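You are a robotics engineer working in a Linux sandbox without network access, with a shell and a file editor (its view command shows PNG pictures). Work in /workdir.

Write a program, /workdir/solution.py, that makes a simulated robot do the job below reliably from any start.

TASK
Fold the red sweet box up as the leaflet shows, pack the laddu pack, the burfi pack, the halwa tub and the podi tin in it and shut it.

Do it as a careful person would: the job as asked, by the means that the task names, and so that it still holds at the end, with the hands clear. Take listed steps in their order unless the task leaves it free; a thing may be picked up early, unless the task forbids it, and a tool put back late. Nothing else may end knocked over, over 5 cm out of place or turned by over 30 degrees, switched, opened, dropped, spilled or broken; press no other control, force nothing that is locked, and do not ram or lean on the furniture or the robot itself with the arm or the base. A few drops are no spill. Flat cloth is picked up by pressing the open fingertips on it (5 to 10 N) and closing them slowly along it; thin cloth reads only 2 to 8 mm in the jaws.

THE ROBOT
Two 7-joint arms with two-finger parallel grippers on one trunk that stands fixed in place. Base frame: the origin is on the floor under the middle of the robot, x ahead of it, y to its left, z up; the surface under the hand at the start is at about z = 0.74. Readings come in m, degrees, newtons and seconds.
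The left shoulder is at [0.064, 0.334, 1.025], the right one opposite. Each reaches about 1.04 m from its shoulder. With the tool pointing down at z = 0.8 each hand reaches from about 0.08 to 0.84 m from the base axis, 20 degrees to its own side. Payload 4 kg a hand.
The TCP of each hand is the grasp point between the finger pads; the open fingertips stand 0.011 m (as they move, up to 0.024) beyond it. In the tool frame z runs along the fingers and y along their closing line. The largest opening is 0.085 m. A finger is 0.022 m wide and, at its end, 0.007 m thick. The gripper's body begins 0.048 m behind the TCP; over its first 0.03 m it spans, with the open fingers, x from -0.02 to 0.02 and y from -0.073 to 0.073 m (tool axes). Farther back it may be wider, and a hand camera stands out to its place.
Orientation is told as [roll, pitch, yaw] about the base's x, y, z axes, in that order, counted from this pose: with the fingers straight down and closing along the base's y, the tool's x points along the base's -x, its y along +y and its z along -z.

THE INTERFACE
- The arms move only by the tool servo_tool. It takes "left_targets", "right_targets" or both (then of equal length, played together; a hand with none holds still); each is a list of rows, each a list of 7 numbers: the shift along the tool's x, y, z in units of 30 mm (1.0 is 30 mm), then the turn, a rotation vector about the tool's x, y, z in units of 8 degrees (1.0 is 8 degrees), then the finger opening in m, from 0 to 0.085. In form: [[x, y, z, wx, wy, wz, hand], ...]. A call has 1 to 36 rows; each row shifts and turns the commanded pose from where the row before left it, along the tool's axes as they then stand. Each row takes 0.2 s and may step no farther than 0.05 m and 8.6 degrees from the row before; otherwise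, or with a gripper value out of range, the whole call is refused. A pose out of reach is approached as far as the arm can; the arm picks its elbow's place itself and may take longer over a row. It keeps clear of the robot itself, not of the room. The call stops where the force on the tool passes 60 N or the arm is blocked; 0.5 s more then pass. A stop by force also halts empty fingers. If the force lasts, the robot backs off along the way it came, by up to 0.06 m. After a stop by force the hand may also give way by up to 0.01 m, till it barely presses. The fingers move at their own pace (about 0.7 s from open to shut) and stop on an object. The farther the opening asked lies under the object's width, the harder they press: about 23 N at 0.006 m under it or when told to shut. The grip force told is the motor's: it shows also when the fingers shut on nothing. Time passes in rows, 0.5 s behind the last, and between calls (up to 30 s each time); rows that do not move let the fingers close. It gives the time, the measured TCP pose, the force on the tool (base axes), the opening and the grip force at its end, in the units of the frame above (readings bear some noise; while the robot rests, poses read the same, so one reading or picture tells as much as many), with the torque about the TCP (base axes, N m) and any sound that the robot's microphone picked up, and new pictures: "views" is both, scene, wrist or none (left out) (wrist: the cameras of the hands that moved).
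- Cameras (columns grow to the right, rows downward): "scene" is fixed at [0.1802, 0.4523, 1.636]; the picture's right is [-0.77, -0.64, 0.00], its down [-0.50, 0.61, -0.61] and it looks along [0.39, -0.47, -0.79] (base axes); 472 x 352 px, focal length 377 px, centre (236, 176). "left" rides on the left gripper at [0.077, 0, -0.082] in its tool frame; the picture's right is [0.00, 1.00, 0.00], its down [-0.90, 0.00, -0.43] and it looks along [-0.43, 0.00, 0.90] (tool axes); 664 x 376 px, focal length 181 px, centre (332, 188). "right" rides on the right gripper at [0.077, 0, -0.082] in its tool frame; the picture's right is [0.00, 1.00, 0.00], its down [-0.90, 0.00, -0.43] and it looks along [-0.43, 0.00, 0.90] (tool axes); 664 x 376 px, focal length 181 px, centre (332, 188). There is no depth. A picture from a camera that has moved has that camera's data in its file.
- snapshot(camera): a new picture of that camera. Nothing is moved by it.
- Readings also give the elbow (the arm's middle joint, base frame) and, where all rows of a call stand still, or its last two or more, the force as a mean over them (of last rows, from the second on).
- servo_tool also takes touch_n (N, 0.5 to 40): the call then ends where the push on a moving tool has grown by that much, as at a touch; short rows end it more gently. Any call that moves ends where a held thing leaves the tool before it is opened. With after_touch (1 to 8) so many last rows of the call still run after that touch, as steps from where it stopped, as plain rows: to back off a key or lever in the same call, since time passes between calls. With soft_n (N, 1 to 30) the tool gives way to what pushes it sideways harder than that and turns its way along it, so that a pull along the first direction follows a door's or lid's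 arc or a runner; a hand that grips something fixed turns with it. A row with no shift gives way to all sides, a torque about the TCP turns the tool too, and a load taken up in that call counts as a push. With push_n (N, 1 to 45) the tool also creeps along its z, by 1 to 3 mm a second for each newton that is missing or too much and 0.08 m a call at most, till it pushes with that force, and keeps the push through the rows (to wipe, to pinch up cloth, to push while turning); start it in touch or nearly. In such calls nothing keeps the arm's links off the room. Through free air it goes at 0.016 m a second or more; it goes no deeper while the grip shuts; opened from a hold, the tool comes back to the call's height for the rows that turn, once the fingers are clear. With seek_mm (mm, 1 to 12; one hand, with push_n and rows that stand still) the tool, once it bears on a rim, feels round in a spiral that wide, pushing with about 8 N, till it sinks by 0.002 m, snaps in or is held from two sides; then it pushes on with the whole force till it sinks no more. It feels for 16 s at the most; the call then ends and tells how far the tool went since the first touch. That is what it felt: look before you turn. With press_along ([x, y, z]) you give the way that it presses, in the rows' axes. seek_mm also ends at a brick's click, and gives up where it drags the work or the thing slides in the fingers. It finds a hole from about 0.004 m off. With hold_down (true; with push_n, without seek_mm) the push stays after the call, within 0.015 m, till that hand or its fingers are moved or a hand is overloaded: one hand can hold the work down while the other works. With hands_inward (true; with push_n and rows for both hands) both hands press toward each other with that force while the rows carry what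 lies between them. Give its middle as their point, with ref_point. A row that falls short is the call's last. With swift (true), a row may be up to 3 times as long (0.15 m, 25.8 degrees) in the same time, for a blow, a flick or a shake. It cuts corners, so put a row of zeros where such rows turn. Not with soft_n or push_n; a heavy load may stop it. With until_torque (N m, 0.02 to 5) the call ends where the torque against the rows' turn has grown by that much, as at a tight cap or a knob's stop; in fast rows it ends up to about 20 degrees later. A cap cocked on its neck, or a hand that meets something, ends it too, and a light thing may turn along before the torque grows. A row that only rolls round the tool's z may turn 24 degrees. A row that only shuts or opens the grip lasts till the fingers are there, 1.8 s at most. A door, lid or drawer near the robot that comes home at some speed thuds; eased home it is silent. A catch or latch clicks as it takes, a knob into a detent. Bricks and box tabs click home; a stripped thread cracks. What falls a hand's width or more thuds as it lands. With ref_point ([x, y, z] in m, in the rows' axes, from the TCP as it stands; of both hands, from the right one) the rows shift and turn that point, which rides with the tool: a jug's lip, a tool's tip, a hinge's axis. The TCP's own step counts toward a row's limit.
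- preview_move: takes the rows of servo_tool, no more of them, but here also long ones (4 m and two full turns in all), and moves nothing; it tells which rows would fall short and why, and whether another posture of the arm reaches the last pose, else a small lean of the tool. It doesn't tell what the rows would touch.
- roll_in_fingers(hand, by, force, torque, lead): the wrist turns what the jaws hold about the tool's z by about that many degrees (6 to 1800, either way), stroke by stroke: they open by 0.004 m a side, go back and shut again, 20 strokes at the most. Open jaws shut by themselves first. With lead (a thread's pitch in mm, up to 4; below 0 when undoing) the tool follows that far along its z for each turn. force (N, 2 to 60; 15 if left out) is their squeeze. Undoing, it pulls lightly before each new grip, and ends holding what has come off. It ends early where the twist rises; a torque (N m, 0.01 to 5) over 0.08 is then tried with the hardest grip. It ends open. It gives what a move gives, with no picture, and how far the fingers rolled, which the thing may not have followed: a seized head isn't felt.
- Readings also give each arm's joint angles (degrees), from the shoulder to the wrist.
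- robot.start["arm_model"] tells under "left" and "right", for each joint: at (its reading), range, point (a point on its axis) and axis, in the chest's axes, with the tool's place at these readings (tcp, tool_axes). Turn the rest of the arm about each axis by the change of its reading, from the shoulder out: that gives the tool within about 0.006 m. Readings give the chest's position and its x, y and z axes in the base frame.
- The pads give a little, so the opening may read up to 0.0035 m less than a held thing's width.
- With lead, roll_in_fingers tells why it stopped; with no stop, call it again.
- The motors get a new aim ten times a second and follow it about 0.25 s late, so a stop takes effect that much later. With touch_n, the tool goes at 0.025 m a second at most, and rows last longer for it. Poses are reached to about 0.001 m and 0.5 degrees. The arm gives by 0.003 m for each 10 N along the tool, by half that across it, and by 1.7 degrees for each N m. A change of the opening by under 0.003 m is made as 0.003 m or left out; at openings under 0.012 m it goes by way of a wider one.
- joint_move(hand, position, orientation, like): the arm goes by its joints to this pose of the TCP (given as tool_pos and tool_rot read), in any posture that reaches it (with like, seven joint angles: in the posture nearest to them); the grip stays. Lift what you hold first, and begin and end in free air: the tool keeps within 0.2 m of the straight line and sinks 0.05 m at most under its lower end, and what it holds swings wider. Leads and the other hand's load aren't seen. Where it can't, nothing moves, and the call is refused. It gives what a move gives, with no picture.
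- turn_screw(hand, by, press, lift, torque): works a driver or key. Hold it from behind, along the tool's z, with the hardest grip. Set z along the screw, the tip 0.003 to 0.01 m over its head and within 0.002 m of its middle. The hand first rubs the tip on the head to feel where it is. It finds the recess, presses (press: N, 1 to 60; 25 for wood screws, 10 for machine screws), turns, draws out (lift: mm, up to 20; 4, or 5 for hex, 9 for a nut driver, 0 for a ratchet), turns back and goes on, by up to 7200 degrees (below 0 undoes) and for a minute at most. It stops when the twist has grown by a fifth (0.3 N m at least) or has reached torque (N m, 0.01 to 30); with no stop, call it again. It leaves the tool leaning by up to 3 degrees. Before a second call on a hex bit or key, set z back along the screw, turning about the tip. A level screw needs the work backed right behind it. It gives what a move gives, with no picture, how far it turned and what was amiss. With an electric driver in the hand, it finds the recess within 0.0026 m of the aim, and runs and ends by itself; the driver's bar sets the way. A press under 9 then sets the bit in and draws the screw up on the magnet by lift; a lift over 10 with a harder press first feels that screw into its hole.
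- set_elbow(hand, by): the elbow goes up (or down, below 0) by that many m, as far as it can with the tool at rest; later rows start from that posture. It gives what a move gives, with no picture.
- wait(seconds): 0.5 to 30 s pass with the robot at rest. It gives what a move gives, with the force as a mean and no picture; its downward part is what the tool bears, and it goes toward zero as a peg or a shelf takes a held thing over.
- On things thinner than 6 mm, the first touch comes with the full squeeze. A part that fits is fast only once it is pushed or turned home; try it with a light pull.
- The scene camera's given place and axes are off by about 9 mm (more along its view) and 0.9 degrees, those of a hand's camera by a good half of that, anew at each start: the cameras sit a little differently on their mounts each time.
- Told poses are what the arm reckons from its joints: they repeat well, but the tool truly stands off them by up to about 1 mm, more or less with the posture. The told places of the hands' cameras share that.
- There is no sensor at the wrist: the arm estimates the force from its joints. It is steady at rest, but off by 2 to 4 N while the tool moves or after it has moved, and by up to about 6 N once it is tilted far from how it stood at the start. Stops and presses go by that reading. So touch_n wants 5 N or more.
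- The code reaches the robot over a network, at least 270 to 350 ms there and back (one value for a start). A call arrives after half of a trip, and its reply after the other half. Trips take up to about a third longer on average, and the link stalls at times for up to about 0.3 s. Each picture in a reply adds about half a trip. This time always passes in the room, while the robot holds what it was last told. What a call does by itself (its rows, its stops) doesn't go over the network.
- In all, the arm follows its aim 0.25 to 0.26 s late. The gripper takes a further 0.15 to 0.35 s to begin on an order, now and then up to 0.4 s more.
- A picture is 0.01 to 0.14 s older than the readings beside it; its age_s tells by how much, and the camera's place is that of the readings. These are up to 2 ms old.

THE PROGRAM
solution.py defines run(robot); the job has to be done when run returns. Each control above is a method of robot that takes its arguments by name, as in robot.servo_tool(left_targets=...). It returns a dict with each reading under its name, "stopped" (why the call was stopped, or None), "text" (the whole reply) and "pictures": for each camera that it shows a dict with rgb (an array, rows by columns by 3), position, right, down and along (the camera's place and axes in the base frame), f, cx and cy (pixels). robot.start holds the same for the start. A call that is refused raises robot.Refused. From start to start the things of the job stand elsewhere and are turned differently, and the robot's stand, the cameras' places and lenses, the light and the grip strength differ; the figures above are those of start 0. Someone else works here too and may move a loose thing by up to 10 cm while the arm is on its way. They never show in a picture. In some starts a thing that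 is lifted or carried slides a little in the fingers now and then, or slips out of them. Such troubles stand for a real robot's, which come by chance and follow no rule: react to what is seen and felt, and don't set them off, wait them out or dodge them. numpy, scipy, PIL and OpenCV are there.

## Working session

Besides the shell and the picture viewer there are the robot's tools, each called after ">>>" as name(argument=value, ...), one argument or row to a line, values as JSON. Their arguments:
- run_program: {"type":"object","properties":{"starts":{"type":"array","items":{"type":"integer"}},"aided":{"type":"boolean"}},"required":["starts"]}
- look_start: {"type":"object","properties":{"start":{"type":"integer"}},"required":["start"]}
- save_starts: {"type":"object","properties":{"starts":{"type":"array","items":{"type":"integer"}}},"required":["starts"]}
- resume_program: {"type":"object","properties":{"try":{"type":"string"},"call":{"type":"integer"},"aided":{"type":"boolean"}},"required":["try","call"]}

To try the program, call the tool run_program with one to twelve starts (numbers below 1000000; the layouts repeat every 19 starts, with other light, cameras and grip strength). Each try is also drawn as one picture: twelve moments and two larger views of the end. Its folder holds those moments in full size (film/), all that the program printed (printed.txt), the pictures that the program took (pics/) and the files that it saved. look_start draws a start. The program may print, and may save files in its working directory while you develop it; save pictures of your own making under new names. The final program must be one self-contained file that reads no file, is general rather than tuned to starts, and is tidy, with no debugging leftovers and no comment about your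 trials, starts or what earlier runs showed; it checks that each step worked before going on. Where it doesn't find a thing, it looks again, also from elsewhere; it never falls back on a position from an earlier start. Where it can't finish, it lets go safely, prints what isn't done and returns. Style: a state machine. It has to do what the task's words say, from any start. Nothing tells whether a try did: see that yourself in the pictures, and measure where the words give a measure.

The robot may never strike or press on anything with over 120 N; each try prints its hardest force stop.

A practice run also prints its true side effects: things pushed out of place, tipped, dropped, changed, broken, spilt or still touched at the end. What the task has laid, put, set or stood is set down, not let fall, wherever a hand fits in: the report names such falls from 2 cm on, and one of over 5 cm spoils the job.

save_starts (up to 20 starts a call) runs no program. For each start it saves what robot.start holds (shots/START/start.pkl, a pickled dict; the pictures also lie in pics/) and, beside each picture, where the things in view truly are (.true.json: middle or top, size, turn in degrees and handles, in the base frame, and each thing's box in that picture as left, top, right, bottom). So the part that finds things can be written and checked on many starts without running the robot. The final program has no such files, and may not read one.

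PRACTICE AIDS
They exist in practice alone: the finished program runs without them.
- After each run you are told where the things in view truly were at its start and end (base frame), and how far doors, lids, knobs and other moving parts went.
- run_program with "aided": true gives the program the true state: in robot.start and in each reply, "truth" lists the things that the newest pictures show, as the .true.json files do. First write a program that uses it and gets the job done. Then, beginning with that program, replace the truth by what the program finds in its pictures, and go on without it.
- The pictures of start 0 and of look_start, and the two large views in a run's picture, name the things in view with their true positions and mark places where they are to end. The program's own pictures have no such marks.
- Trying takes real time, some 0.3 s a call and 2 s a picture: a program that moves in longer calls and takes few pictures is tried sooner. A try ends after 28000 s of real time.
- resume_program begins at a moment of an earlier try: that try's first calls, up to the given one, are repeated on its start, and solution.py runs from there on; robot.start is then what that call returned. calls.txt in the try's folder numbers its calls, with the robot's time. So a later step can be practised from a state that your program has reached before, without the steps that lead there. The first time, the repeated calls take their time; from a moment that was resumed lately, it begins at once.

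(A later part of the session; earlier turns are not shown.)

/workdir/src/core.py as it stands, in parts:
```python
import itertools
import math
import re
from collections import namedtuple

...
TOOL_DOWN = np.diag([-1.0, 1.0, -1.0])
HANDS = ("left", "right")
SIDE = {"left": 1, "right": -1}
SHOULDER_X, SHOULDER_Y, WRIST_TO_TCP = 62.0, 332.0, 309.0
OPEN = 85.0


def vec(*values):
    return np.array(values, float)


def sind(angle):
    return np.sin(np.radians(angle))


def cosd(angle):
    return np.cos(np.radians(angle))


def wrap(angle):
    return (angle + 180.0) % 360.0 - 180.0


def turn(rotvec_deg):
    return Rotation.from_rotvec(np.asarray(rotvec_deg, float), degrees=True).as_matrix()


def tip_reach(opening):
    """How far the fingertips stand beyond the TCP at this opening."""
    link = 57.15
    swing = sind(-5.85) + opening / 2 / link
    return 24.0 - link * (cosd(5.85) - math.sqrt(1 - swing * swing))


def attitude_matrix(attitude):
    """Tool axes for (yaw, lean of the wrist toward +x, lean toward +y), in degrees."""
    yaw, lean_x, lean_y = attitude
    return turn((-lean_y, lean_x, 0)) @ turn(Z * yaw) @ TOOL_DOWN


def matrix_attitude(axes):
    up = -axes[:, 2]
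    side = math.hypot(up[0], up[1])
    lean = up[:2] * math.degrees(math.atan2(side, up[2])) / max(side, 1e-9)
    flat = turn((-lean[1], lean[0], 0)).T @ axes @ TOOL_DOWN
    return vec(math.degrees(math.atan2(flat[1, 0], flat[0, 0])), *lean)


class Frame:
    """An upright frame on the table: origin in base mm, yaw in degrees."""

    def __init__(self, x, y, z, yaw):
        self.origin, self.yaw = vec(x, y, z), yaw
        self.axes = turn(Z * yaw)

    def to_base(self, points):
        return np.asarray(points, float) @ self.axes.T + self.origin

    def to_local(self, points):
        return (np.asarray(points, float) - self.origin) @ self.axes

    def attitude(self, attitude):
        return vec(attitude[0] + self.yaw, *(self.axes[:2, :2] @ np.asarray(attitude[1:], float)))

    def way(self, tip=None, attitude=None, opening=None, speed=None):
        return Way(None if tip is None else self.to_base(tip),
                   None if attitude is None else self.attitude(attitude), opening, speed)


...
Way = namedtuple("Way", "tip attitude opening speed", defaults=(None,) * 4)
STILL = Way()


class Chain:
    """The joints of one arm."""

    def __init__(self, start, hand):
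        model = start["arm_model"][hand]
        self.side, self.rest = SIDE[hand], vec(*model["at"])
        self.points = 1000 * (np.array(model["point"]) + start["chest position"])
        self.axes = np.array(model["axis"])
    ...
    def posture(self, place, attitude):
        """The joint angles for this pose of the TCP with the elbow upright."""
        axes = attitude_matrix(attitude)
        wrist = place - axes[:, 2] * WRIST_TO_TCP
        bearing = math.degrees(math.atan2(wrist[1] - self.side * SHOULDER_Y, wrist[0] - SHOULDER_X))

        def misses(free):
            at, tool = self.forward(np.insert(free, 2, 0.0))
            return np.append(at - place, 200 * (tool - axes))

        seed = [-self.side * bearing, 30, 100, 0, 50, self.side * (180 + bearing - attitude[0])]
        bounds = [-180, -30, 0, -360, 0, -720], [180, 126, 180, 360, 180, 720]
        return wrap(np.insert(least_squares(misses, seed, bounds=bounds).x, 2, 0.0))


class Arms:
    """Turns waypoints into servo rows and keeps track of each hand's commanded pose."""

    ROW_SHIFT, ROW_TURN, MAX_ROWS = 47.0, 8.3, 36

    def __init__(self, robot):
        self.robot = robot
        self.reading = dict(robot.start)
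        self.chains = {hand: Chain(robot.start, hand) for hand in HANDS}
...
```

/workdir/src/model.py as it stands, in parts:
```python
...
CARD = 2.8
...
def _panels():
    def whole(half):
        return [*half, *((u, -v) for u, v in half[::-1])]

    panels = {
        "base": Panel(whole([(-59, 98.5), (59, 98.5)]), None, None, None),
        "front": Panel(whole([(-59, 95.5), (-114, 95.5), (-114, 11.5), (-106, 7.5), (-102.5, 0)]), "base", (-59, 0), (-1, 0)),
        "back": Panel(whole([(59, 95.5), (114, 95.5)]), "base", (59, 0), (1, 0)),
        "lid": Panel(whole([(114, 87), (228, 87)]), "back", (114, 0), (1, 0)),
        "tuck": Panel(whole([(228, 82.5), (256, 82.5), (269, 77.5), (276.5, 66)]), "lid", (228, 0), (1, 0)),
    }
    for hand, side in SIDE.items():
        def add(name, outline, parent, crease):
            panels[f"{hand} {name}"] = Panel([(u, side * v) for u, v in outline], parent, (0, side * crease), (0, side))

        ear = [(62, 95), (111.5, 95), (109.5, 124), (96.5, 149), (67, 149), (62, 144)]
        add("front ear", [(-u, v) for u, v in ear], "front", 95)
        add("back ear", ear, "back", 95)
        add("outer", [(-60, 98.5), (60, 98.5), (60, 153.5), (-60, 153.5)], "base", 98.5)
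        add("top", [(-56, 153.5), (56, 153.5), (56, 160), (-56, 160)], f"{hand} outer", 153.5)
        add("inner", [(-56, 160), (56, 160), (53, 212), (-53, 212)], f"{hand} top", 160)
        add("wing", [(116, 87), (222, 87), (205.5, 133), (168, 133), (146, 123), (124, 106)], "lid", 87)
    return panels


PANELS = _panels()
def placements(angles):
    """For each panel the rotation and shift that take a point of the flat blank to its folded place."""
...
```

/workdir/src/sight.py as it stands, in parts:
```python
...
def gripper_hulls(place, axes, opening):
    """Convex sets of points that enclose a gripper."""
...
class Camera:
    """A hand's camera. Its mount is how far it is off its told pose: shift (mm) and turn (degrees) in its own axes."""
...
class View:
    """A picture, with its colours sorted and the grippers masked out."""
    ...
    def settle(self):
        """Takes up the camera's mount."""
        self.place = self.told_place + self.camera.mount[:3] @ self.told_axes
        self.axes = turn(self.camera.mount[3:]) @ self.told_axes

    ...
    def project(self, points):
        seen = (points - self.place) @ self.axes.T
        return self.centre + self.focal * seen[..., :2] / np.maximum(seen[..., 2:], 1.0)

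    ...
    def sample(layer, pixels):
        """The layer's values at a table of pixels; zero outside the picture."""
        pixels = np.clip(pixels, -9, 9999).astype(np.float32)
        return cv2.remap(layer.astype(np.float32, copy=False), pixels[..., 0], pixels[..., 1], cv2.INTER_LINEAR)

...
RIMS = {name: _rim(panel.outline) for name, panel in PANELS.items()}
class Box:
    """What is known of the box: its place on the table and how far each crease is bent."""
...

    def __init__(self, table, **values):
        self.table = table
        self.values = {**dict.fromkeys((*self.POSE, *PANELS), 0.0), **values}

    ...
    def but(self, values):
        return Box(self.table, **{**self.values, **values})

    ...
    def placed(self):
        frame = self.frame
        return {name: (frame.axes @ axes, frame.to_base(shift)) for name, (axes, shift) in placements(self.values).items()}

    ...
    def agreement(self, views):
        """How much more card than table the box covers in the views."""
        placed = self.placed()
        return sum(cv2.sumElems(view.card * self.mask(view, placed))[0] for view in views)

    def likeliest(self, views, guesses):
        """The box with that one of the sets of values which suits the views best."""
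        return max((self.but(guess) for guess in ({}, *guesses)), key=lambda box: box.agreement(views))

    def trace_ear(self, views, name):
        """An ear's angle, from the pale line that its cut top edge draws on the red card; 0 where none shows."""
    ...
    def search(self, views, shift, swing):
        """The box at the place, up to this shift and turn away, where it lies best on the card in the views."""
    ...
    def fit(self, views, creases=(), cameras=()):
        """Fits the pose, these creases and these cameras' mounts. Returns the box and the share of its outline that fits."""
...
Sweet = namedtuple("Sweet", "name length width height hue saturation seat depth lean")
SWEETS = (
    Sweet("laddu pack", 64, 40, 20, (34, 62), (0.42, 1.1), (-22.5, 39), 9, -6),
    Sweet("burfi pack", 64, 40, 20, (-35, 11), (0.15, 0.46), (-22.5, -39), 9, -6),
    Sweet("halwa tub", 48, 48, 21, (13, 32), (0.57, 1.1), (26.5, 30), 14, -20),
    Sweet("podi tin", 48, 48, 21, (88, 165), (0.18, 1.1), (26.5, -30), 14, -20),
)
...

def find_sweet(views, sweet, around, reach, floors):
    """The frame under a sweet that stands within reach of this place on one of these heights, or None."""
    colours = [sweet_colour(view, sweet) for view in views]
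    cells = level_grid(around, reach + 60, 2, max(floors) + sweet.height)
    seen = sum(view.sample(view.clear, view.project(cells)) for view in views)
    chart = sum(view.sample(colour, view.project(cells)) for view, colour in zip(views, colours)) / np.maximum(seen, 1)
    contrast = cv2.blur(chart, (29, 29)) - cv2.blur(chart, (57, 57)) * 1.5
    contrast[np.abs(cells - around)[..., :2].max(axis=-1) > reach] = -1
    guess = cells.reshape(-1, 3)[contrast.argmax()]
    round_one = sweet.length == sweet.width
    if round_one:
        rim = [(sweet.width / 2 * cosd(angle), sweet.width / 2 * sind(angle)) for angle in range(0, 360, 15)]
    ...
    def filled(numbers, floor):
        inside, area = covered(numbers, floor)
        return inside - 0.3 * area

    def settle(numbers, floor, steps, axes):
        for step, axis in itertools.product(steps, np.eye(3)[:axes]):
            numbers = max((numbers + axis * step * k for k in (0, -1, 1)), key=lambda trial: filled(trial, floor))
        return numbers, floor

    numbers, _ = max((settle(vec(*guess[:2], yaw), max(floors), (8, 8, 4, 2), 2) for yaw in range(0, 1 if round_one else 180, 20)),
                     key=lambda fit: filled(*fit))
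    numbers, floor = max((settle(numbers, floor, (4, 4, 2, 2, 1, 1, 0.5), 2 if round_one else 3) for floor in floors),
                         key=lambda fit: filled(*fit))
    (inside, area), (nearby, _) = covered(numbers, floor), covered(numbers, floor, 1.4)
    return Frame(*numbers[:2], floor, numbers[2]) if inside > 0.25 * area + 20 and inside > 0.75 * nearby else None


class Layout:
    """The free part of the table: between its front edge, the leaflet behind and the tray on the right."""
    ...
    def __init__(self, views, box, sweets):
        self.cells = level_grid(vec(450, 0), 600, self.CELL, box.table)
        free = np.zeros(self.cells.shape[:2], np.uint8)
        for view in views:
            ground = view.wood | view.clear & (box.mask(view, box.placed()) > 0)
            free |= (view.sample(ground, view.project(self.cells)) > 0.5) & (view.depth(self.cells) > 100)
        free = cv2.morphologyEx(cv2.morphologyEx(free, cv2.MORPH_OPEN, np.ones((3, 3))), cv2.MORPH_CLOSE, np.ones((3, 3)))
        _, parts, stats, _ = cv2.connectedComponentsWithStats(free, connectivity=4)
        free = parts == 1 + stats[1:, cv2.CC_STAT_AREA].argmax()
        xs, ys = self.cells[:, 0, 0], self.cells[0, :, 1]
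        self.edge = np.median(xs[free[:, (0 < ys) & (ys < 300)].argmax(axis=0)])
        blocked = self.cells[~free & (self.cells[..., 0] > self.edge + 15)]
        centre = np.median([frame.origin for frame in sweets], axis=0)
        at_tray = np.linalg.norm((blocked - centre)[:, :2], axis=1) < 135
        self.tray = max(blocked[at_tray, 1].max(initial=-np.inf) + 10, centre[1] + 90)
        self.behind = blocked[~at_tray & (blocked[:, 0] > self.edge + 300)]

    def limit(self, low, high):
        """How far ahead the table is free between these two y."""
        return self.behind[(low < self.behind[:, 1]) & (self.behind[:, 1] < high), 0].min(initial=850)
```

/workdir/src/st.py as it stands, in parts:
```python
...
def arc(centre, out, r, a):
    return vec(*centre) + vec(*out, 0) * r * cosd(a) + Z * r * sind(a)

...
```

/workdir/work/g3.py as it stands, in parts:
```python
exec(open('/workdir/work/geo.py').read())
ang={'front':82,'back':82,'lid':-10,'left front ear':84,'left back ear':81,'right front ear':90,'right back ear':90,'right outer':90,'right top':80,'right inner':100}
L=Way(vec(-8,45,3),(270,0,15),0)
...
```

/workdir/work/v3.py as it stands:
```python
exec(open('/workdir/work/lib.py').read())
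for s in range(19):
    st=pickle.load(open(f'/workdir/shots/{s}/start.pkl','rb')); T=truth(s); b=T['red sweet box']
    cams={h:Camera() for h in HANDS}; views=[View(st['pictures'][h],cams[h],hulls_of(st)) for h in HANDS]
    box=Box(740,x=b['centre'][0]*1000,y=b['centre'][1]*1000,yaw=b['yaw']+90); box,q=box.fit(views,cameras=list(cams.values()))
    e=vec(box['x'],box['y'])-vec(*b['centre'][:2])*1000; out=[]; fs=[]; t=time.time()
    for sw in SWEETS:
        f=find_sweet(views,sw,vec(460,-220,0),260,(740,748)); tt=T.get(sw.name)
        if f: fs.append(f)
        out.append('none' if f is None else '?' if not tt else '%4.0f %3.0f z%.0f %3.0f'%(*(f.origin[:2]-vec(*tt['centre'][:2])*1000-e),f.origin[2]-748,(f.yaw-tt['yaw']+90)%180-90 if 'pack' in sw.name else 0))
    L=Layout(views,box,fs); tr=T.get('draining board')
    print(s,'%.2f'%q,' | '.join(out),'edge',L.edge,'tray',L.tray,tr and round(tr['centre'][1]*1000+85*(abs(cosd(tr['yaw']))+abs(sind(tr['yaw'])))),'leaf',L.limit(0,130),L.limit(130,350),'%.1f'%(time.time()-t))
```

```bash
cd /workdir/src; mkdir -p old5 && cp core.py dbg.py st.py t1[0-9].py old5/ && mv t*.py st.py dbg.py old/ 2>/dev/null; python - <<'E'
s=open('core.py').read()
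a=s.index("class Arms:")
s=s[:a]+'''def comfort(hand, way):
    """How far, in about mm, an arm in this pose is from the ends of its reach and of its wrist's roll."""
    wrist = way.tip - attitude_matrix(way.attitude)[:, 2] * (WRIST_TO_TCP + 20) - SHOULDER * (1, SIDE[hand], 1)
    roll = wrap(180 + math.degrees(math.atan2(wrist[1], wrist[0])) - way.attitude[0])
    return min(np.linalg.norm(wrist) - 270, 700 - np.linalg.norm(wrist), 3 * (160 - abs(roll)), 220 - SIDE[hand] * wrist[1])


class Arms:
    """Turns waypoints into servo rows and keeps track of each hand's commanded pose."""

    ROW_SHIFT, ROW_TURN, MAX_ROWS = 47.0, 8.3, 36

    def __init__(self, robot):
        self.robot = robot
        self.reading = dict(robot.start)
        self.chains = {hand: Chain(robot.start, hand) for hand in HANDS}
        self.clicked = False
        self.aim = {}
        for hand in HANDS:
            self.resync(hand, opening=self.gap(hand))

    def note(self, reply):
        self.reading.update(reply)
        self.clicked |= "click" in reply["text"]

    def gap(self, hand):
        return min(OPEN, max(0.0, 1000 * self.reading[hand + "_opening"]))

    def pose(self, hand):
        axes = Rotation.from_euler("xyz", self.reading[hand + "_tool_rot"], degrees=True).as_matrix()
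        return 1000 * vec(*self.reading[hand + "_tool_pos"]), axes @ TOOL_DOWN

    def tip(self, hand, spot=(0, 0)):
        """Where this spot of the fingertips' plane is."""
        place, axes = self.pose(hand)
        return place + axes @ vec(*spot, tip_reach(self.gap(hand)))

    def resync(self, hand, opening=None):
        """Takes the measured pose as the commanded one."""
        place, axes = self.pose(hand)
        opening = self.aim[hand].opening if opening is None else opening
        self.aim[hand] = Way(place + axes[:, 2] * tip_reach(opening), matrix_attitude(axes), opening)

    def _steps(self, old, path):
        """Cuts a path into waypoints, one for each row."""
        steps = []
        for way in path:
            new = Way(*(a if b is None else np.asarray(b, float) for a, b in zip(old[:3], way)))
            new = new._replace(attitude=old.attitude + wrap(new.attitude - old.attitude))
            shift, swing = np.linalg.norm(new.tip - old.tip), np.linalg.norm(new.attitude - old.attitude)
            grow = abs(tip_reach(new.opening) - tip_reach(old.opening))
            count = math.ceil(max(1, shift / (way.speed or self.ROW_SHIFT), swing / self.ROW_TURN,
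                                  (shift + grow + 0.42 * swing) / self.ROW_SHIFT))
            steps += [Way(*(a + (b - a) * i / count for a, b in zip(old[:3], new))) for i in range(1, count + 1)]
            old = new
        return steps

    @staticmethod
    def _rows(start, steps):
        rows = []
        for old, new in zip([start] + steps, steps):
            axes, new_axes = attitude_matrix(old.attitude), attitude_matrix(new.attitude)
            shift = new.tip - new_axes[:, 2] * tip_reach(new.opening) - old.tip + axes[:, 2] * tip_reach(old.opening)
            swing = Rotation.from_matrix(axes.T @ new_axes).as_rotvec(degrees=True)
            opening = min(OPEN, max(0.0, float(new.opening)))
            rows.append([*map(float, axes.T @ shift / 30), *map(float, swing / 8), opening / 1000])
        return rows

    def go(self, hand, *path, laden=False, **options):
        """Plays a path and tells whether a touch ended it. Any other mishap is a setback."""
        steps = self._steps(self.aim[hand], path)
        while steps:
            part = steps[:self.MAX_ROWS]
            self.note(self.robot.servo_tool(**{hand + "_targets": self._rows(self.aim[hand], part)}, **options))
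            stopped, text = self.reading["stopped"], self.reading["text"]
            row = re.search(r"stopped in row (\\d+)", text)
            played = min(int(row[1]), len(part)) if row else len(part)
            wanted = self.aim[hand] = part[played - 1]
            steps = steps[played:]
            if stopped or "out of reach" in text or "push_n" in options:
                self.resync(hand)
            if stopped and "as much as was asked" in text:
                return True
            if stopped and (laden or "left the tool" not in text):
                raise Setback(f"the {hand} hand was stopped: {stopped}")
            if "out of reach" in text and np.linalg.norm(self.aim[hand].tip - wanted.tip) > 12:
                raise Setback(f"the {hand} hand cannot reach")
        return False

    def reach(self, hand, *path):
        """Follows a path that ends in free air, and corrects the hand's pose there."""
        goal = self._steps(self.aim[hand], path)[-1]
        self.go(hand, *path)
        self._correct(hand, goal)

    def _correct(self, hand, goal):
        for _ in range(3):
            aimed = self.aim[hand]
            self.resync(hand)
            if (np.linalg.norm(self.aim[hand].tip - goal.tip) < 1.3 and abs(aimed.opening - goal.opening) < 0.1
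                    and np.linalg.norm(wrap(self.aim[hand].attitude - goal.attitude)) < 1.0):
                self.aim[hand] = aimed
                return
            self.go(hand, goal, STILL)

    def travel(self, hand, way):
        """Goes by the joints to a pose in free air, where the elbow then stands upright."""
        axes = attitude_matrix(way.attitude)
        place = way.tip - axes[:, 2] * tip_reach(way.opening)
        posture = self.chains[hand].posture(place, way.attitude)
        if np.abs(posture - self.reading[hand + "_joint angles"]).max() > 12:
            angles = Rotation.from_matrix(axes @ TOOL_DOWN).as_euler("xyz", degrees=True)
            self.note(self.robot.joint_move(hand=hand, position=(place / 1000).tolist(), orientation=angles.tolist(),
                                            like=posture.tolist()))
            self.resync(hand)
            if self.reading["stopped"]:
                raise Setback(f"the {hand} arm was stopped: {self.reading['stopped']}")
        self._correct(hand, way)

    def shift(self, hand, offset, speed=None):
        """The waypoint that lies this far from the hand's commanded pose."""
        return Way(self.aim[hand].tip + offset, speed=speed)

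    def touch(self, hand, offset, newtons=6):
        """Feels along the offset and tells whether the fingers met something."""
        return self.go(hand, self.shift(hand, offset), touch_n=newtons)

    def press(self, hand, newtons, *path, **options):
        """Presses straight down with this force, along the path."""
        down = attitude_matrix(self.aim[hand].attitude).T @ -Z
        self.go(hand, *path, push_n=newtons, press_along=list(map(float, down)), **options)

    def grip(self, hand, opening):
        """Sets the jaws and gives the gap that they then have."""
        self.go(hand, Way(opening=opening), *pause(4))
        return self.gap(hand)

    def wait(self, seconds):
        self.note(self.robot.wait(seconds=seconds))
'''
s=s.replace('''STILL = Way()
''','''STILL = Way()


def pause(rows):
    return [STILL] * rows


class Setback(Exception):
    """A step has not gone as planned."""
''')
s=s.replace("SHOULDER_X, SHOULDER_Y, WRIST_TO_TCP = 62.0, 332.0, 309.0","SHOULDER, WRIST_TO_TCP = np.array([62.0, 332.0, 1025.0]), 309.0")
s=s.replace("OPEN = 85.0","OPEN = 85.0\nTABLE = 740.0")
s=s.replace("wrist[1] - self.side * SHOULDER_Y, wrist[0] - SHOULDER_X","wrist[1] - self.side * SHOULDER[1], wrist[0] - SHOULDER[0]")
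s=s.replace('''    def way(self, tip=None, attitude=None, opening=None, speed=None):
        return Way(None if tip is None else self.to_base(tip),
                   None if attitude is None else self.attitude(attitude), opening, speed)
''','''    def way(self, point, attitude=None, opening=None, speed=None, spot=(0, 0)):
        """The waypoint that puts this spot of the fingertips' plane at a point of the frame."""
        if attitude is None:
            return Way(self.to_base(point), None, opening, speed)
        tip = vec(*point) - attitude_matrix(attitude) @ vec(*spot, 0)
        return Way(self.to_base(tip), self.attitude(attitude), opening, speed)
''')
s=s.replace('''class Frame:
    """An upright frame on the table: origin in base mm, yaw in degrees."""
''','''def arc(centre, out, radius, angle):
    """The point at this angle above the level direction out, as seen from the centre."""
    return vec(*centre) + radius * vec(out[0] * cosd(angle), out[1] * cosd(angle), sind(angle))


class Frame:
    """An upright frame: origin in base mm, yaw in degrees."""
''')
open('core.py','w').write(s)

s=open('sight.py').read()
s=s.replace('''    def __init__(self, table, **values):
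        self.table = table
''','''    def __init__(self, **values):
''').replace("Box(self.table, **{","Box(**{").replace("self.table","TABLE").replace("box.table","TABLE")
s=s.replace('''def find_sweet(views, sweet, around, reach, floors):
    """The frame under a sweet that stands within reach of this place on one of these heights, or None."""''','''def floor_under(views, frame, sweet):
    """The height that a sweet stands on, told by what lies around it: the tray, the table or the box's card."""
    ring = frame.to_base([[((sweet.length / 2 + 12) * cosd(angle), (sweet.width / 2 + 12) * sind(angle), 0)
                           for angle in range(0, 360, 10)]])
    votes = sum(vec(*(view.sample(layer, view.project(ring)).sum()
                      for layer in (view.clear & ~view.wood & (view.card < 0), view.wood, view.card > 0))) for view in views)
    return TABLE + (TRAY, 0, CARD)[votes.argmax()]


def find_sweet(views, sweet, around, reach):
    """The frame under a sweet that stands within reach of this place, or None."""''')
s=s.replace("2, max(floors) + sweet.height)","2, around[2] + sweet.height)")
s=s.replace("        return numbers, floor\n\n    numbers, _ = max","        return numbers\n\n    numbers, _ = max")
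a=s.index("    numbers, _ = max"); b=s.index("    (inside, area), (nearby, _)")
s=s[:a]+'''    numbers = max((settle(vec(*guess[:2], yaw), around[2], (8, 8, 4, 2), 2) for yaw in range(0, 1 if round_one else 180, 20)),
                  key=lambda trial: filled(trial, around[2]))
    floor = floor_under(views, Frame(*numbers[:2], around[2], numbers[2]), sweet)
    numbers = settle(numbers, floor, (4, 4, 2, 2, 1, 1, 0.5), 2 if round_one else 3)
'''+s[b:]
s=s.replace("SWEETS = (\n","TRAY = 8.0\nSWEETS = (\n")
open('sight.py','w').write(s)
E
sed -i 's/Box(740,/Box(/; s/find_sweet(views,sw,vec(460,-220,0),260,(740,748))/find_sweet(views,sw,vec(460,-220,748),260)/' ../work/v[123].py; python ../work/v3.py | cut -c1-82 | grep -E "z-|none"
cat > job.py <<'E'


# ---------------------------------------------------------------- the job
ALOFT = 240.0
OTHER = {"left": "right", "right": "left"}
# A step of the leaflet: what it is called, its act, whether it is done, where the box must lie for it,
# and the angles that its creases may show after it.
Step = namedtuple("Step", "name act done site guesses")


def combinations(ranges):
    return [dict(zip(ranges, map(float, values))) for values in itertools.product(*ranges.values())]


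def finger_extent(attitude, normal):
    """How far the closed fingertips extend along a normal."""
    return np.abs(normal @ attitude_matrix(attitude))[:2] @ (11, 8)


class Job:
    """A state machine: the first step that the pictures do not show done is the next, with the box at its site."""

    TRIES, MOVES = 4, 30

    def __init__(self, robot):
        self.robot, self.arms = robot, Arms(robot)
        self.cameras = {hand: Camera() for hand in HANDS}
        self.box = Box(x=430.0, y=150.0)
        self.sites = {}
        self.layout = None
        self.sweets = {}
        self.packed = set()
        self.steps = self.plan()

    def plan(self):
        def bent(least):
            return lambda: all(self.box[name] >= angle for name, angle in least.items())

        def ears(hand):
            return Step(f"fold the {hand} ears in", partial(self.fold_ears, hand),
                        bent({f"{hand} front ear": 62, f"{hand} back ear": 62}), "open", [])

        def side(hand, site):
            shapes = [(0, 0, 0), (0, 4, 16), (20, 10, 30), (45, 12, 60), (55, 35, 75), (70, 55, 90), (90, 93, 87)]
            names = [f"{hand} {part}" for part in ("outer", "top", "inner")]
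            return Step(f"roll the {hand} wall over and latch it", partial(self.fold_side, hand),
                        bent({names[0]: 82, names[1]: 70}), site, [dict(zip(names, shape)) for shape in shapes])

        def wing(hand):
            return Step(f"fold the {hand} wing in", partial(self.fold_wing, hand), bent({f"{hand} wing": 85}),
                        "near", combinations({f"{hand} wing": range(0, 130, 6)}))

        back = combinations({"back": range(0, 100, 8), "lid": range(-18, 70, 8)})
        return [
            Step("lift the back wall", self.lift_back, bent({"back": 22}), "first", back),
            Step("stand the back wall up", self.crease_back, bent({"back": 68}), "first", back),
            Step("stand the front wall up", self.fold_front, bent({"front": 68}), "open",
                 combinations({"front": range(0, 110, 6)})),
            ears("right"), ears("left"), side("right", "open"), side("left", "far"), wing("right"), wing("left"),
            Step("fold the tuck flap", self.fold_tuck, bent({"tuck": 50}), "near", combinations({"tuck": range(-6, 120, 8)})),
            *(Step(f"pack the {sweet.name}", partial(self.pack, sweet), lambda sweet=sweet: sweet in self.packed, "near", [])
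              for sweet in SWEETS),
            Step("shut the lid", self.shut, bent({"lid": 85, "tuck": 78}), "near",
                 combinations({"lid": (-14, 0, 15, 30, 45, 60, 70, 80, 91), "tuck": (65, 77, 89, 105)})),
        ]

    def run(self):
        left, tries = list(self.steps), Counter()
        try:
            self.survey()
            while left:
                step = left[0]
                if step.done():
                    left.pop(0)
                    continue
                misplaced = self.misplaced(self.sites[step.site])
                task = "move the box" if misplaced else step.name
                tries[task] += 1
                if tries[task] > (self.MOVES if misplaced else self.TRIES):
                    raise Setback(f"could not {task}")
                if misplaced:
                    self.attempt(task, partial(self.move_box, self.sites[step.site]), [])
                    continue
                self.attempt(task, step.act, step.guesses)
                if step is self.steps[-1] and not step.done():
                    left = [other for other in self.steps if other.site == step.site]
            print("The box is folded, packed and shut.")
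        except (Setback, self.robot.Refused) as trouble:
            self.let_go()
            print(f"Giving up: {trouble}. Not done: {', '.join(step.name for step in left)}.")

    def attempt(self, name, act, guesses):
        """Tries an act, clears the hands and looks at what has come of it."""
        try:
            act()
        except (Setback, self.robot.Refused) as trouble:
            print(f"Setback in '{name}': {trouble}.")
        self.let_go()
        self.inspect(guesses)

    # ------------------------------------------------------------ looking
    def views(self, hands=HANDS):
        arms = self.arms
        hulls = [hull for hand in HANDS for hull in gripper_hulls(*arms.pose(hand), arms.gap(hand))]
        return [View(self.robot.snapshot(camera=hand)["pictures"][hand], self.cameras[hand], hulls) for hand in hands]

    def views_around(self, x=440.0):
        """Pictures of the whole work place from three sides."""
        views = []
        for left, right in (((20, -10, 0), (90, 0, -10)), ((170, 10, 0), (200, 10, 0)), ((270, 0, 10), (350, -10, 0))):
            self.arms.travel("left", Way(vec(x, 230, TABLE + 270), vec(*left), 0.0))
            self.arms.travel("right", Way(vec(x, -110, TABLE + 270), vec(*right), 0.0))
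            views += self.views()
        return views

    def survey(self):
        """Finds the blank, the sweets and the free table, and calibrates the hands' cameras on the blank."""
        for x in (440.0, 390.0, 490.0):
            views = self.views_around(x)
            box = self.box.search(views, 260, 180)
            for _ in range(2):
                box, share = box.fit(views, cameras=list(self.cameras.values()))
            found = {sweet: find_sweet(views, sweet, vec(460, -220, TABLE + TRAY), 280) for sweet in SWEETS}
            self.sweets = {sweet: frame for sweet, frame in found.items() if frame}
            if share > 0.7 and len(self.sweets) > 2:
                break
        else:
            raise Setback("the blank or the sweets are not to be seen")
        self.box = box
        self.layout = layout = Layout(views, box, self.sweets.values())
        open_x, open_y = max(460, layout.edge + 145), max(120, layout.tray + 250)
        near_y = max(90, layout.tray + 130)
        far_x = min(465 + 0.5 * near_y, layout.limit(near_y - 130, near_y + 200) - 80)
        first_x = max(layout.edge + 60, min(open_x, layout.limit(open_y - 100, open_y + 130) - 325))
        self.sites = {"first": vec(first_x, open_y), "open": vec(open_x, open_y),
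                      "far": vec(far_x, near_y), "near": vec(440, near_y)}

    def measure(self, views, guesses=(), shift=130):
        """Fits the box to the views, also if it has been moved by up to this shift. Tells whether it was found."""
        box = self.box
        for _ in range(2):
            box = box.likeliest(views, guesses)
            creases = [name for name in PANELS if box[name] > 0 or box["back"] > 0 and name in ("lid", "tuck")]
            fitted, share = box.fit(views, [name for name in creases if "ear" not in name])
            if share > 0.6:
                self.box = fitted
                return True
            box = box.search(views, shift, 40)
        return False

    def inspect(self, guesses):
        """Looks the box over from above, and from elsewhere if it is not found."""
        self.stand_back("left")
        self.arms.travel("right", self.box.frame.way((20, -30, ALOFT), (360, -15, -15), 0.0))
        views = self.views()
        if not self.measure(views, guesses):
            views = self.views_around()
            if not self.measure(views, guesses, 260):
                raise Setback("the box is not to be seen")
        for hand in HANDS:
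            if self.box["front"] > 50 and self.box[f"{hand} outer"] < 30:
                self.box = self.box.but({name: self.box.trace_ear(views, name) for name in (f"{hand} front ear", f"{hand} back ear")})
            elif self.box[f"{hand} outer"] > 82:
                self.box = self.box.but({f"{hand} front ear": 90.0, f"{hand} back ear": 90.0})
        if self.box["tuck"] > 40 and self.box["lid"] < 10:
            self.count_packed(views)

    def count_packed(self, views):
        frame, self.packed = self.box.frame, set()
        for sweet in SWEETS:
            found = find_sweet(views, sweet, frame.to_base(Z * CARD), 70)
            if found and (np.abs(frame.to_local(found.origin)[:2]) < (45, 72)).all():
                self.packed.add(sweet)
                self.sweets[sweet] = found

    def check_unmoved(self):
        before = self.box
        if not self.measure(self.views()) or np.linalg.norm(self.box.frame.to_base(Y * 100) - before.frame.to_base(Y * 100)) > 8:
            raise Setback("the box has been moved")

    # ------------------------------------------------------------ common motions
    def way(self, *args, **options):
        return self.box.frame.way(*args, **options)

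    def local(self, hand, spot=(0, 0)):
        return self.box.frame.to_local(self.arms.tip(hand, spot))

    def offset(self, hand, offset, speed=None):
        return self.arms.shift(hand, self.box.frame.axes @ vec(*offset), speed)

    def withdraw(self, hand, height=ALOFT):
        """Lets go of any card and lifts the hand straight up."""
        arms = self.arms
        if arms.gap(hand) > max(1.5, arms.aim[hand].opening + 1):
            arms.grip(hand, min(OPEN, arms.gap(hand) + 16))
        rise = TABLE + height - arms.aim[hand].tip[2]
        if rise > 30:
            arms.reach(hand, arms.shift(hand, Z * 25, 12), arms.shift(hand, Z * rise))

    def let_go(self):
        for hand in sorted(HANDS, key=lambda hand: -self.arms.tip(hand)[2]):
            for _ in range(2):
                with contextlib.suppress(Setback, self.robot.Refused):
                    self.withdraw(hand)
                    break

    def stand_back(self, hand, beyond=None):
        """Takes a hand up to its own side of the box, or of a further y, from where it overlooks the box."""
        side = SIDE[hand]
        y = side * max(side * self.box["y"], -np.inf if beyond is None else side * beyond) + side * 150
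        self.arms.travel(hand, Way(vec(max(430, self.box["x"]), y, TABLE + ALOFT), vec(180 + 90 * side, 0, 10 * side), 0.0))

    def hover(self, hand, point, attitude, opening=0.0, spot=(0, 0)):
        """Comes down from aloft onto a point in free air."""
        self.arms.travel(hand, self.way((*point[:2], ALOFT), attitude, opening, spot=spot))
        self.arms.reach(hand, self.way(point, attitude, spot=spot))

    def alight(self, hand, point, attitude, opening=0.0):
        """Sets the fingertips down on a point of the box."""
        self.hover(hand, (*point[:2], 75), attitude, opening)
        if not self.arms.touch(hand, Z * (point[2] - 83), 7) or self.local(hand)[2] > point[2] + 9:
            raise Setback("the fingers did not come down on the card")

    def hold(self, hand, point, attitude, newtons):
        """Presses on a point of the box to keep it in place while the other hand works."""
        self.alight(hand, point, attitude)
        ease = self.offset(hand, vec(*attitude[1:], 0) * newtons * 0.006 * (point[2] < 10), 2)
        self.arms.press(hand, newtons, *pause(3), ease, *pause(2), hold_down=True)
        self.check_unmoved()

    def hold_base(self, hand):
        side = SIDE[hand]
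        self.hold(hand, (-8, side * 45, CARD), (180 + 90 * side, 0, side * 15), 30)

    def feel_edge(self, hand, edge, out, attitude, spot):
        """Sets a spot of the fingertips on the table against a flat panel's edge, and gives its place."""
        arms, start = self.arms, vec(*edge, 0) + vec(*out, 0) * 8
        arms.reach(hand, self.way(start + Z * 60, attitude, spot=spot), self.way(start + Z * 8, attitude, spot=spot))
        if not arms.touch(hand, -Z * 14, 5):
            raise Setback("the table is not under the fingers")
        start[2] = self.local(hand, spot)[2] + 0.3
        arms.reach(hand, self.way(start, attitude, spot=spot))
        if not arms.go(hand, self.offset(hand, vec(*out, 0) * -16), touch_n=5):
            raise Setback("the card's edge was not felt")
        return self.local(hand, spot)

    def point_of(self, panel, point, angles=None):
        """Where a point of the flat blank now is in the box's frame, and the normal of its panel."""
        axes, shift = placements({**self.box.values, **(angles or {})})[panel]
        return axes @ vec(*point) + shift, axes[:, 2]

    # ------------------------------------------------------------ moving the box
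    def misplaced(self, site):
        return np.linalg.norm(self.box.frame.origin[:2] - site) > 14 or abs(self.box["yaw"]) > 4

    def move_box(self, site):
        """One stroke toward the site. A blank that lies askew is first turned where there is room."""
        frame = self.box.frame
        centre = frame.to_base(X * 50)[:2]
        room = vec(min(centre[0], self.layout.limit(centre[1] - 200, centre[1] + 250) - 270),
                   max(centre[1], self.layout.tray + 270))
        if self.box["right outer"] > 82:
            self.carry(Frame(*site, TABLE, 0))
        elif abs(frame.yaw) > 15 and np.linalg.norm(room - centre) > 25:
            self.slide(room - centre)
        elif abs(frame.yaw) > 15 or abs(frame.yaw) > 4 and np.linalg.norm(site - frame.origin[:2]) < 40:
            self.swivel(np.clip(-frame.yaw, -45, 45))
        else:
            self.slide(site - frame.origin[:2])

    def slide(self, shift):
        """Drags the blank by a fingertip on its base, a little farther than wanted since it slips."""
        self.stand_back("left", beyond=self.box["y"] + max(0, shift[1]) + 30)
        frame = self.box.frame
        self.alight("right", (-5, 0, CARD), (105 - frame.yaw, *frame.axes[1, :2] * -20))
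        self.check_unmoved()
        stroke = vec(*shift, 0) * (1.04 + 5 / np.linalg.norm(shift))
        self.arms.press("right", 12, *pause(3), self.arms.shift("right", stroke, 15), STILL)
        self.box = self.box.but({"x": self.box["x"] + shift[0], "y": self.box["y"] + shift[1]})

    def swivel(self, angle):
        """Turns the blank about its centre with both open fingertips on a side flap."""
        def turned(by):
            frame = self.box.frame
            return Frame(*frame.to_base(X * 50 - turn(Z * by) @ X * 50), frame.yaw + by)

        def stroke(point, attitude, speed=None):
            return [turned(by).way(point, attitude, speed=speed) for by in np.linspace(0, 1.25 * angle, 8)]

        def ease(hand, point, attitude):
            ways = stroke(point, attitude)
            return min(min(comfort(hand, way), way.tip[0] - self.layout.edge - 30) for way in ways) - abs(attitude[2])

        flap = 186 if self.box["back"] > 10 else 126
        hand, point, attitude = max(((hand, (0, side * flap, CARD), (yaw, 0, lean)) for hand in HANDS for side in (1, -1)
                                     for yaw in (90, 270) for lean in (0, -20, 20)), key=lambda choice: ease(*choice))
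        side = SIDE[hand]
        self.stand_back(OTHER[hand], beyond=side * min(side * way.tip[1] for way in stroke(point, attitude)) - side * 110)
        self.alight(hand, point, attitude, OPEN)
        self.check_unmoved()
        self.arms.press(hand, 12, *pause(3))
        self.arms.press(hand, 12, *stroke((*point[:2], self.arms.aim[hand].tip[2] - TABLE), attitude, 12), STILL)
        self.box = self.box.but(dict(zip(Box.POSE, (*turned(angle).origin[:2], wrap(turned(angle).yaw)))))

    def carry(self, goal):
        """Slides the box by its latched right wall."""
        point, attitude = (-32, -95, 32), (360, -5, 0)
        self.stand_back("left", beyond=goal.origin[1])
        self.hover("right", (*point[:2], 80), attitude, 40.0)
        self.check_unmoved()
        if self.arms.go("right", self.way(point, attitude), touch_n=8) or not 6 < self.arms.grip("right", 0) < 14:
            raise Setback("the wall is not between the fingers")
        self.arms.go("right", goal.way(point, attitude, speed=15), STILL, laden=True)
        self.box = self.box.but(dict(zip(Box.POSE, (*goal.origin[:2], goal.yaw))))

    # ------------------------------------------------------------ the walls
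    def hold_for_back(self):
        self.hold("right", (-42, 0, CARD), (360, 0, -25), 30)

    def lift_back(self):
        """Raises the lid's end by friction on its edge, takes hold of it and pulls the back wall off the table."""
        arms, hand, out, attitude, spot = self.arms, "left", (1, 0), (270, 5, 0), (0, OPEN / 2)
        edge, _ = self.point_of("tuck", (276.5, 20, 0))
        self.hold_for_back()
        arms.travel(hand, self.way((max(edge[0], 220) + 8, 20, ALOFT), attitude, OPEN, spot=spot))
        hinge = self.feel_edge(hand, edge[:2], out, attitude, spot) - X * 217 if edge[2] < 6 else vec(59.5, 20, 0.5)
        points = [arc(hinge, out, 217, angle) - X * 4.5 for angle in (0, 1, 2, 4, 7, 10, 14, 18, 22)]
        points += [arc(hinge + (53.8, 0, 11.4), out, 162, angle) - (inward, 0, low) for angle, inward, low in
                   ((31, 4, 0), (36, 4, 0), (41, 4, 1), (46, 3, 3), (51, 2, 7), (56, 0, 12), (64, 0, 17), (72, 0, 20))]
        if edge[2] >= 6:
            points = [vec(edge[0] + 10, 20, max(1, edge[2] - 14))] + [p for p in points[:-1] if p[2] > edge[2] - 14] + points[-1:]
            arms.reach(hand, self.way(points[0] + Z * 50, attitude, spot=spot), self.way(points[0], attitude, spot=spot))
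        arms.go(hand, *(self.way(point, attitude, speed=20 if point[2] > 1.5 else 2, spot=spot) for point in points), STILL)
        arms.go(hand, Way(attitude=self.box.frame.attitude((270, 0, 0))))
        if not 1.5 < arms.grip(hand, 0) < 7:
            raise Setback("the tuck flap is not between the fingers")

        def pull(wall, lid):
            return self.way(arc(arc((59, 20, CARD / 2), out, 55, wall), out, 114, lid) + Z * 13, speed=10)

        arms.go(hand, pull(20, 90), pull(40, 92), pull(60, 96), pull(80, 105), STILL, laden=True)
        arms.wait(4)
        arms.go(hand, pull(60, 96), pull(45, 88), Way(opening=60), *pause(4))

    def crease_back(self):
        """Bends the back wall far over with a finger from behind, so that it springs back to about upright."""
        arms, hand, attitude, spot = self.arms, "left", (180, 30, 8), (-11, 0)
        self.hold_for_back()
        top, _ = self.point_of("tuck", (276.5, 25, 0))
        foot, _ = self.point_of("back", (114, 25, 0))

        def push(angle):
            point = arc((59, 25, CARD / 2), (1, 0), 44, angle) + vec(sind(angle), 0, -cosd(angle)) * CARD / 2
            return self.way(point, attitude, speed=8, spot=spot)

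        arms.travel(hand, self.way((top[0] + 35, 25, ALOFT), attitude, 0.0, spot=spot))
        arms.reach(hand, self.way(top + (35, 0, 0), attitude, spot=spot), self.way(foot + (12, 0, 40), attitude, speed=20, spot=spot))
        arms.go(hand, self.way(foot + (7, 0, -10), attitude, speed=15, spot=spot),
                *(push(angle) for angle in (35, 50, 65, 80, 95, 110, 120, 130, 140, 150) if angle > self.box["back"]), STILL)
        arms.wait(7)
        attitude = (180, 40, 8)
        arms.go(hand, push(130), push(110), push(90))
        arms.reach(hand, self.way((100, 25, 45), attitude, spot=spot), self.way((130, 170, 60), attitude, spot=spot),
                   self.way((130, 190, ALOFT), (180, 0, 10)))

    def fold_front(self):
        """Lifts the front wall by friction on its edge and bends it far over."""
        arms, hand, out, attitude, spot = self.arms, "right", (-1, 0), (180, 0, -12), (11, 8)
        arms.travel(hand, self.way((-125, -110, ALOFT), attitude, 0.0))
        self.hold("left", (15, -5, CARD), (345, 0, 30), 40)
        edge, _ = self.point_of("front", (-114, -45, 0))
        if edge[2] < 6:
            hinge = self.feel_edge(hand, edge[:2], out, attitude, spot) * (1, 1, 0) + (55, 0, CARD / 2)
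        else:
            hinge, start = vec(-59.5, -45, CARD / 2), vec(edge[0] - 12, -45, np.clip(edge[2] - 12, 1, 33))
            arms.reach(hand, self.way(start + Z * 70, attitude, spot=spot), self.way(start, attitude, spot=spot))
        lift = [arc(hinge, out, 55, angle) + (8, 0, -1) for angle in (0, 3, 7, 12, 18, 25, 32)]
        path = [self.way(point, attitude, speed=6 if point[2] > 1 else 2, spot=spot) for point in lift if point[2] > edge[2] - 12]
        path += [self.way(hinge + (u, 0, z), lean, speed=8, spot=spot) for u, z, lean in
                 ((-36, 32, attitude), (-31, 33, attitude), (-20, 34, (180, 0, -16)), (1, 37, (180, -3, -20)))]

        def push(angle):
            point = arc(hinge, out, 44, angle) - vec(sind(angle), 0, cosd(angle)) * CARD / 2
            return self.way(point, (180, -5, -22), speed=8, spot=spot)

        arms.go(hand, *path, *map(push, (105, 120, 135, 147)), STILL)
        arms.wait(7)
        arms.go(hand, *map(push, (130, 110, 90, 70, 55)), self.way((-110, -90, 100)))

    def fold_ears(self, hand):
        side = SIDE[hand]
        self.stand_back(hand)
        self.hold_base(OTHER[hand])
        self.arms.reach(hand, self.way((0, side * 200, 110), (180 + 90 * side, 0, side * 15)))
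        for wall in ("front", "back"):
            if self.box[f"{hand} {wall} ear"] < 62:
                self.fold_ear(hand, wall)

    def fold_ear(self, hand, wall):
        """Sweeps an ear round its crease and well past a right angle."""
        arms, side, behind = self.arms, SIDE[hand], wall == "back"
        name = f"{hand} {wall} ear"

        def sweep(angle):
            leans = ((0, -5, -15, -22), (40, 35, 25, 15)) if behind else ((0,) * 4, (15,) * 4)
            along, across = (np.interp(angle, (0, 45, 90, 135), lean) for lean in leans)
            attitude = (180 + 90 * side, along, side * across)
            point, normal = self.point_of(name, (83 if behind else -83, side * 133, 0), {name: angle, wall: self.box[wall] + 3})
            return self.way(point - normal * finger_extent(attitude, normal), attitude, 0.0, 12)

        first, outward = sweep(-25), self.box.frame.axes[:, 1] * side * behind
        arms.reach(hand, Way(first.tip + outward * 70 + Z * 70, first.attitude), Way(first.tip + outward * 45 + Z * 15), first)
        arms.go(hand, *map(sweep, (-10, 10, 30, 50, 70, 90, 105, 120, 135, 142)), STILL)
        arms.wait(6)
        arms.go(hand, *map(sweep, (120, 100, 80, 60, 45)))
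        arms.go(hand, self.offset(hand, (0, side * 30, 20)), self.way((0, side * 200, 110)))

    def fold_side(self, hand):
        """Rolls a side wall up over the ears and down inside, and presses its tabs into their slots."""
        if self.box[f"{hand} outer"] > 30:
            raise Setback("the wall has sprung back half way")
        self.stand_back(hand)
        self.hold_base(OTHER[hand])
        self.roll_side(hand)
        self.latch_side(hand)

    def roll_side(self, hand):
        arms, side = self.arms, SIDE[hand]
        out, upright, spot = (0, side), (180, 0, 0), (0, side * 8)
        edge, _ = self.point_of(f"{hand} inner", (0, side * 212, 0))
        arms.travel(hand, self.way((0, side * 230, ALOFT), upright, 0.0))

        def behind(v, z, opening=0.0, lean=0, u=-11, speed=8):
            return self.way((u, side * (v + 8 + opening / 2), z), (180, lean, 0), opening, speed, (-11, 0))

        if edge[2] < 10:
            hinge = self.feel_edge(hand, edge[:2], out, upright, spot) - Y * side * 55
            arms.go(hand, *(self.way(arc(hinge, out, 55, angle) - Y * side * 6, upright, speed=6 if angle else 2, spot=spot)
                            for angle in (0, 5, 15, 25, 35, 45, 50)), STILL)
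            arms.wait(4)
            arms.go(hand, behind(205, 36))
        arms.reach(hand, behind(224, 25, speed=25), behind(222, 3))
        arms.go(hand, behind(208, 3), *(behind(98.5 + radius * cosd(angle), 1.4 + radius * sind(angle) - low) for angle, radius, low
                                        in ((18, 107, 21), (26, 105, 20), (34, 104, 19), (42, 104, 18), (50, 104, 17))),
                behind(139, 73, lean=-6, u=-8), *(behind(v, z, lean=-12, u=0) for v, z in ((103, 77), (80, 79), (62, 77))), STILL)
        views = self.views()
        lying, rolled = ({f"{hand} outer": outer, f"{hand} top": top, f"{hand} inner": inner}
                         for outer, top, inner in ((0, 4, 16), (90, 16, 50)))
        if self.box.but(lying).agreement(views) > self.box.but(rolled).agreement(views):
            raise Setback("the wall did not come up")
        arms.go(hand, behind(62, 77, 55, -12, 0, 4), *pause(4), behind(54, 64, 55, -18, 8), behind(52, 50, 55, -28, 20), STILL)

    def latch_side(self, hand):
        """Pinches the doubled wall and presses on its top with the palm till the tabs click."""
        arms, side, helper = self.arms, SIDE[hand], OTHER[hand]
        walls_loose = self.box[f"{helper} outer"] < 82

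        def span(inner, z, opening=None):
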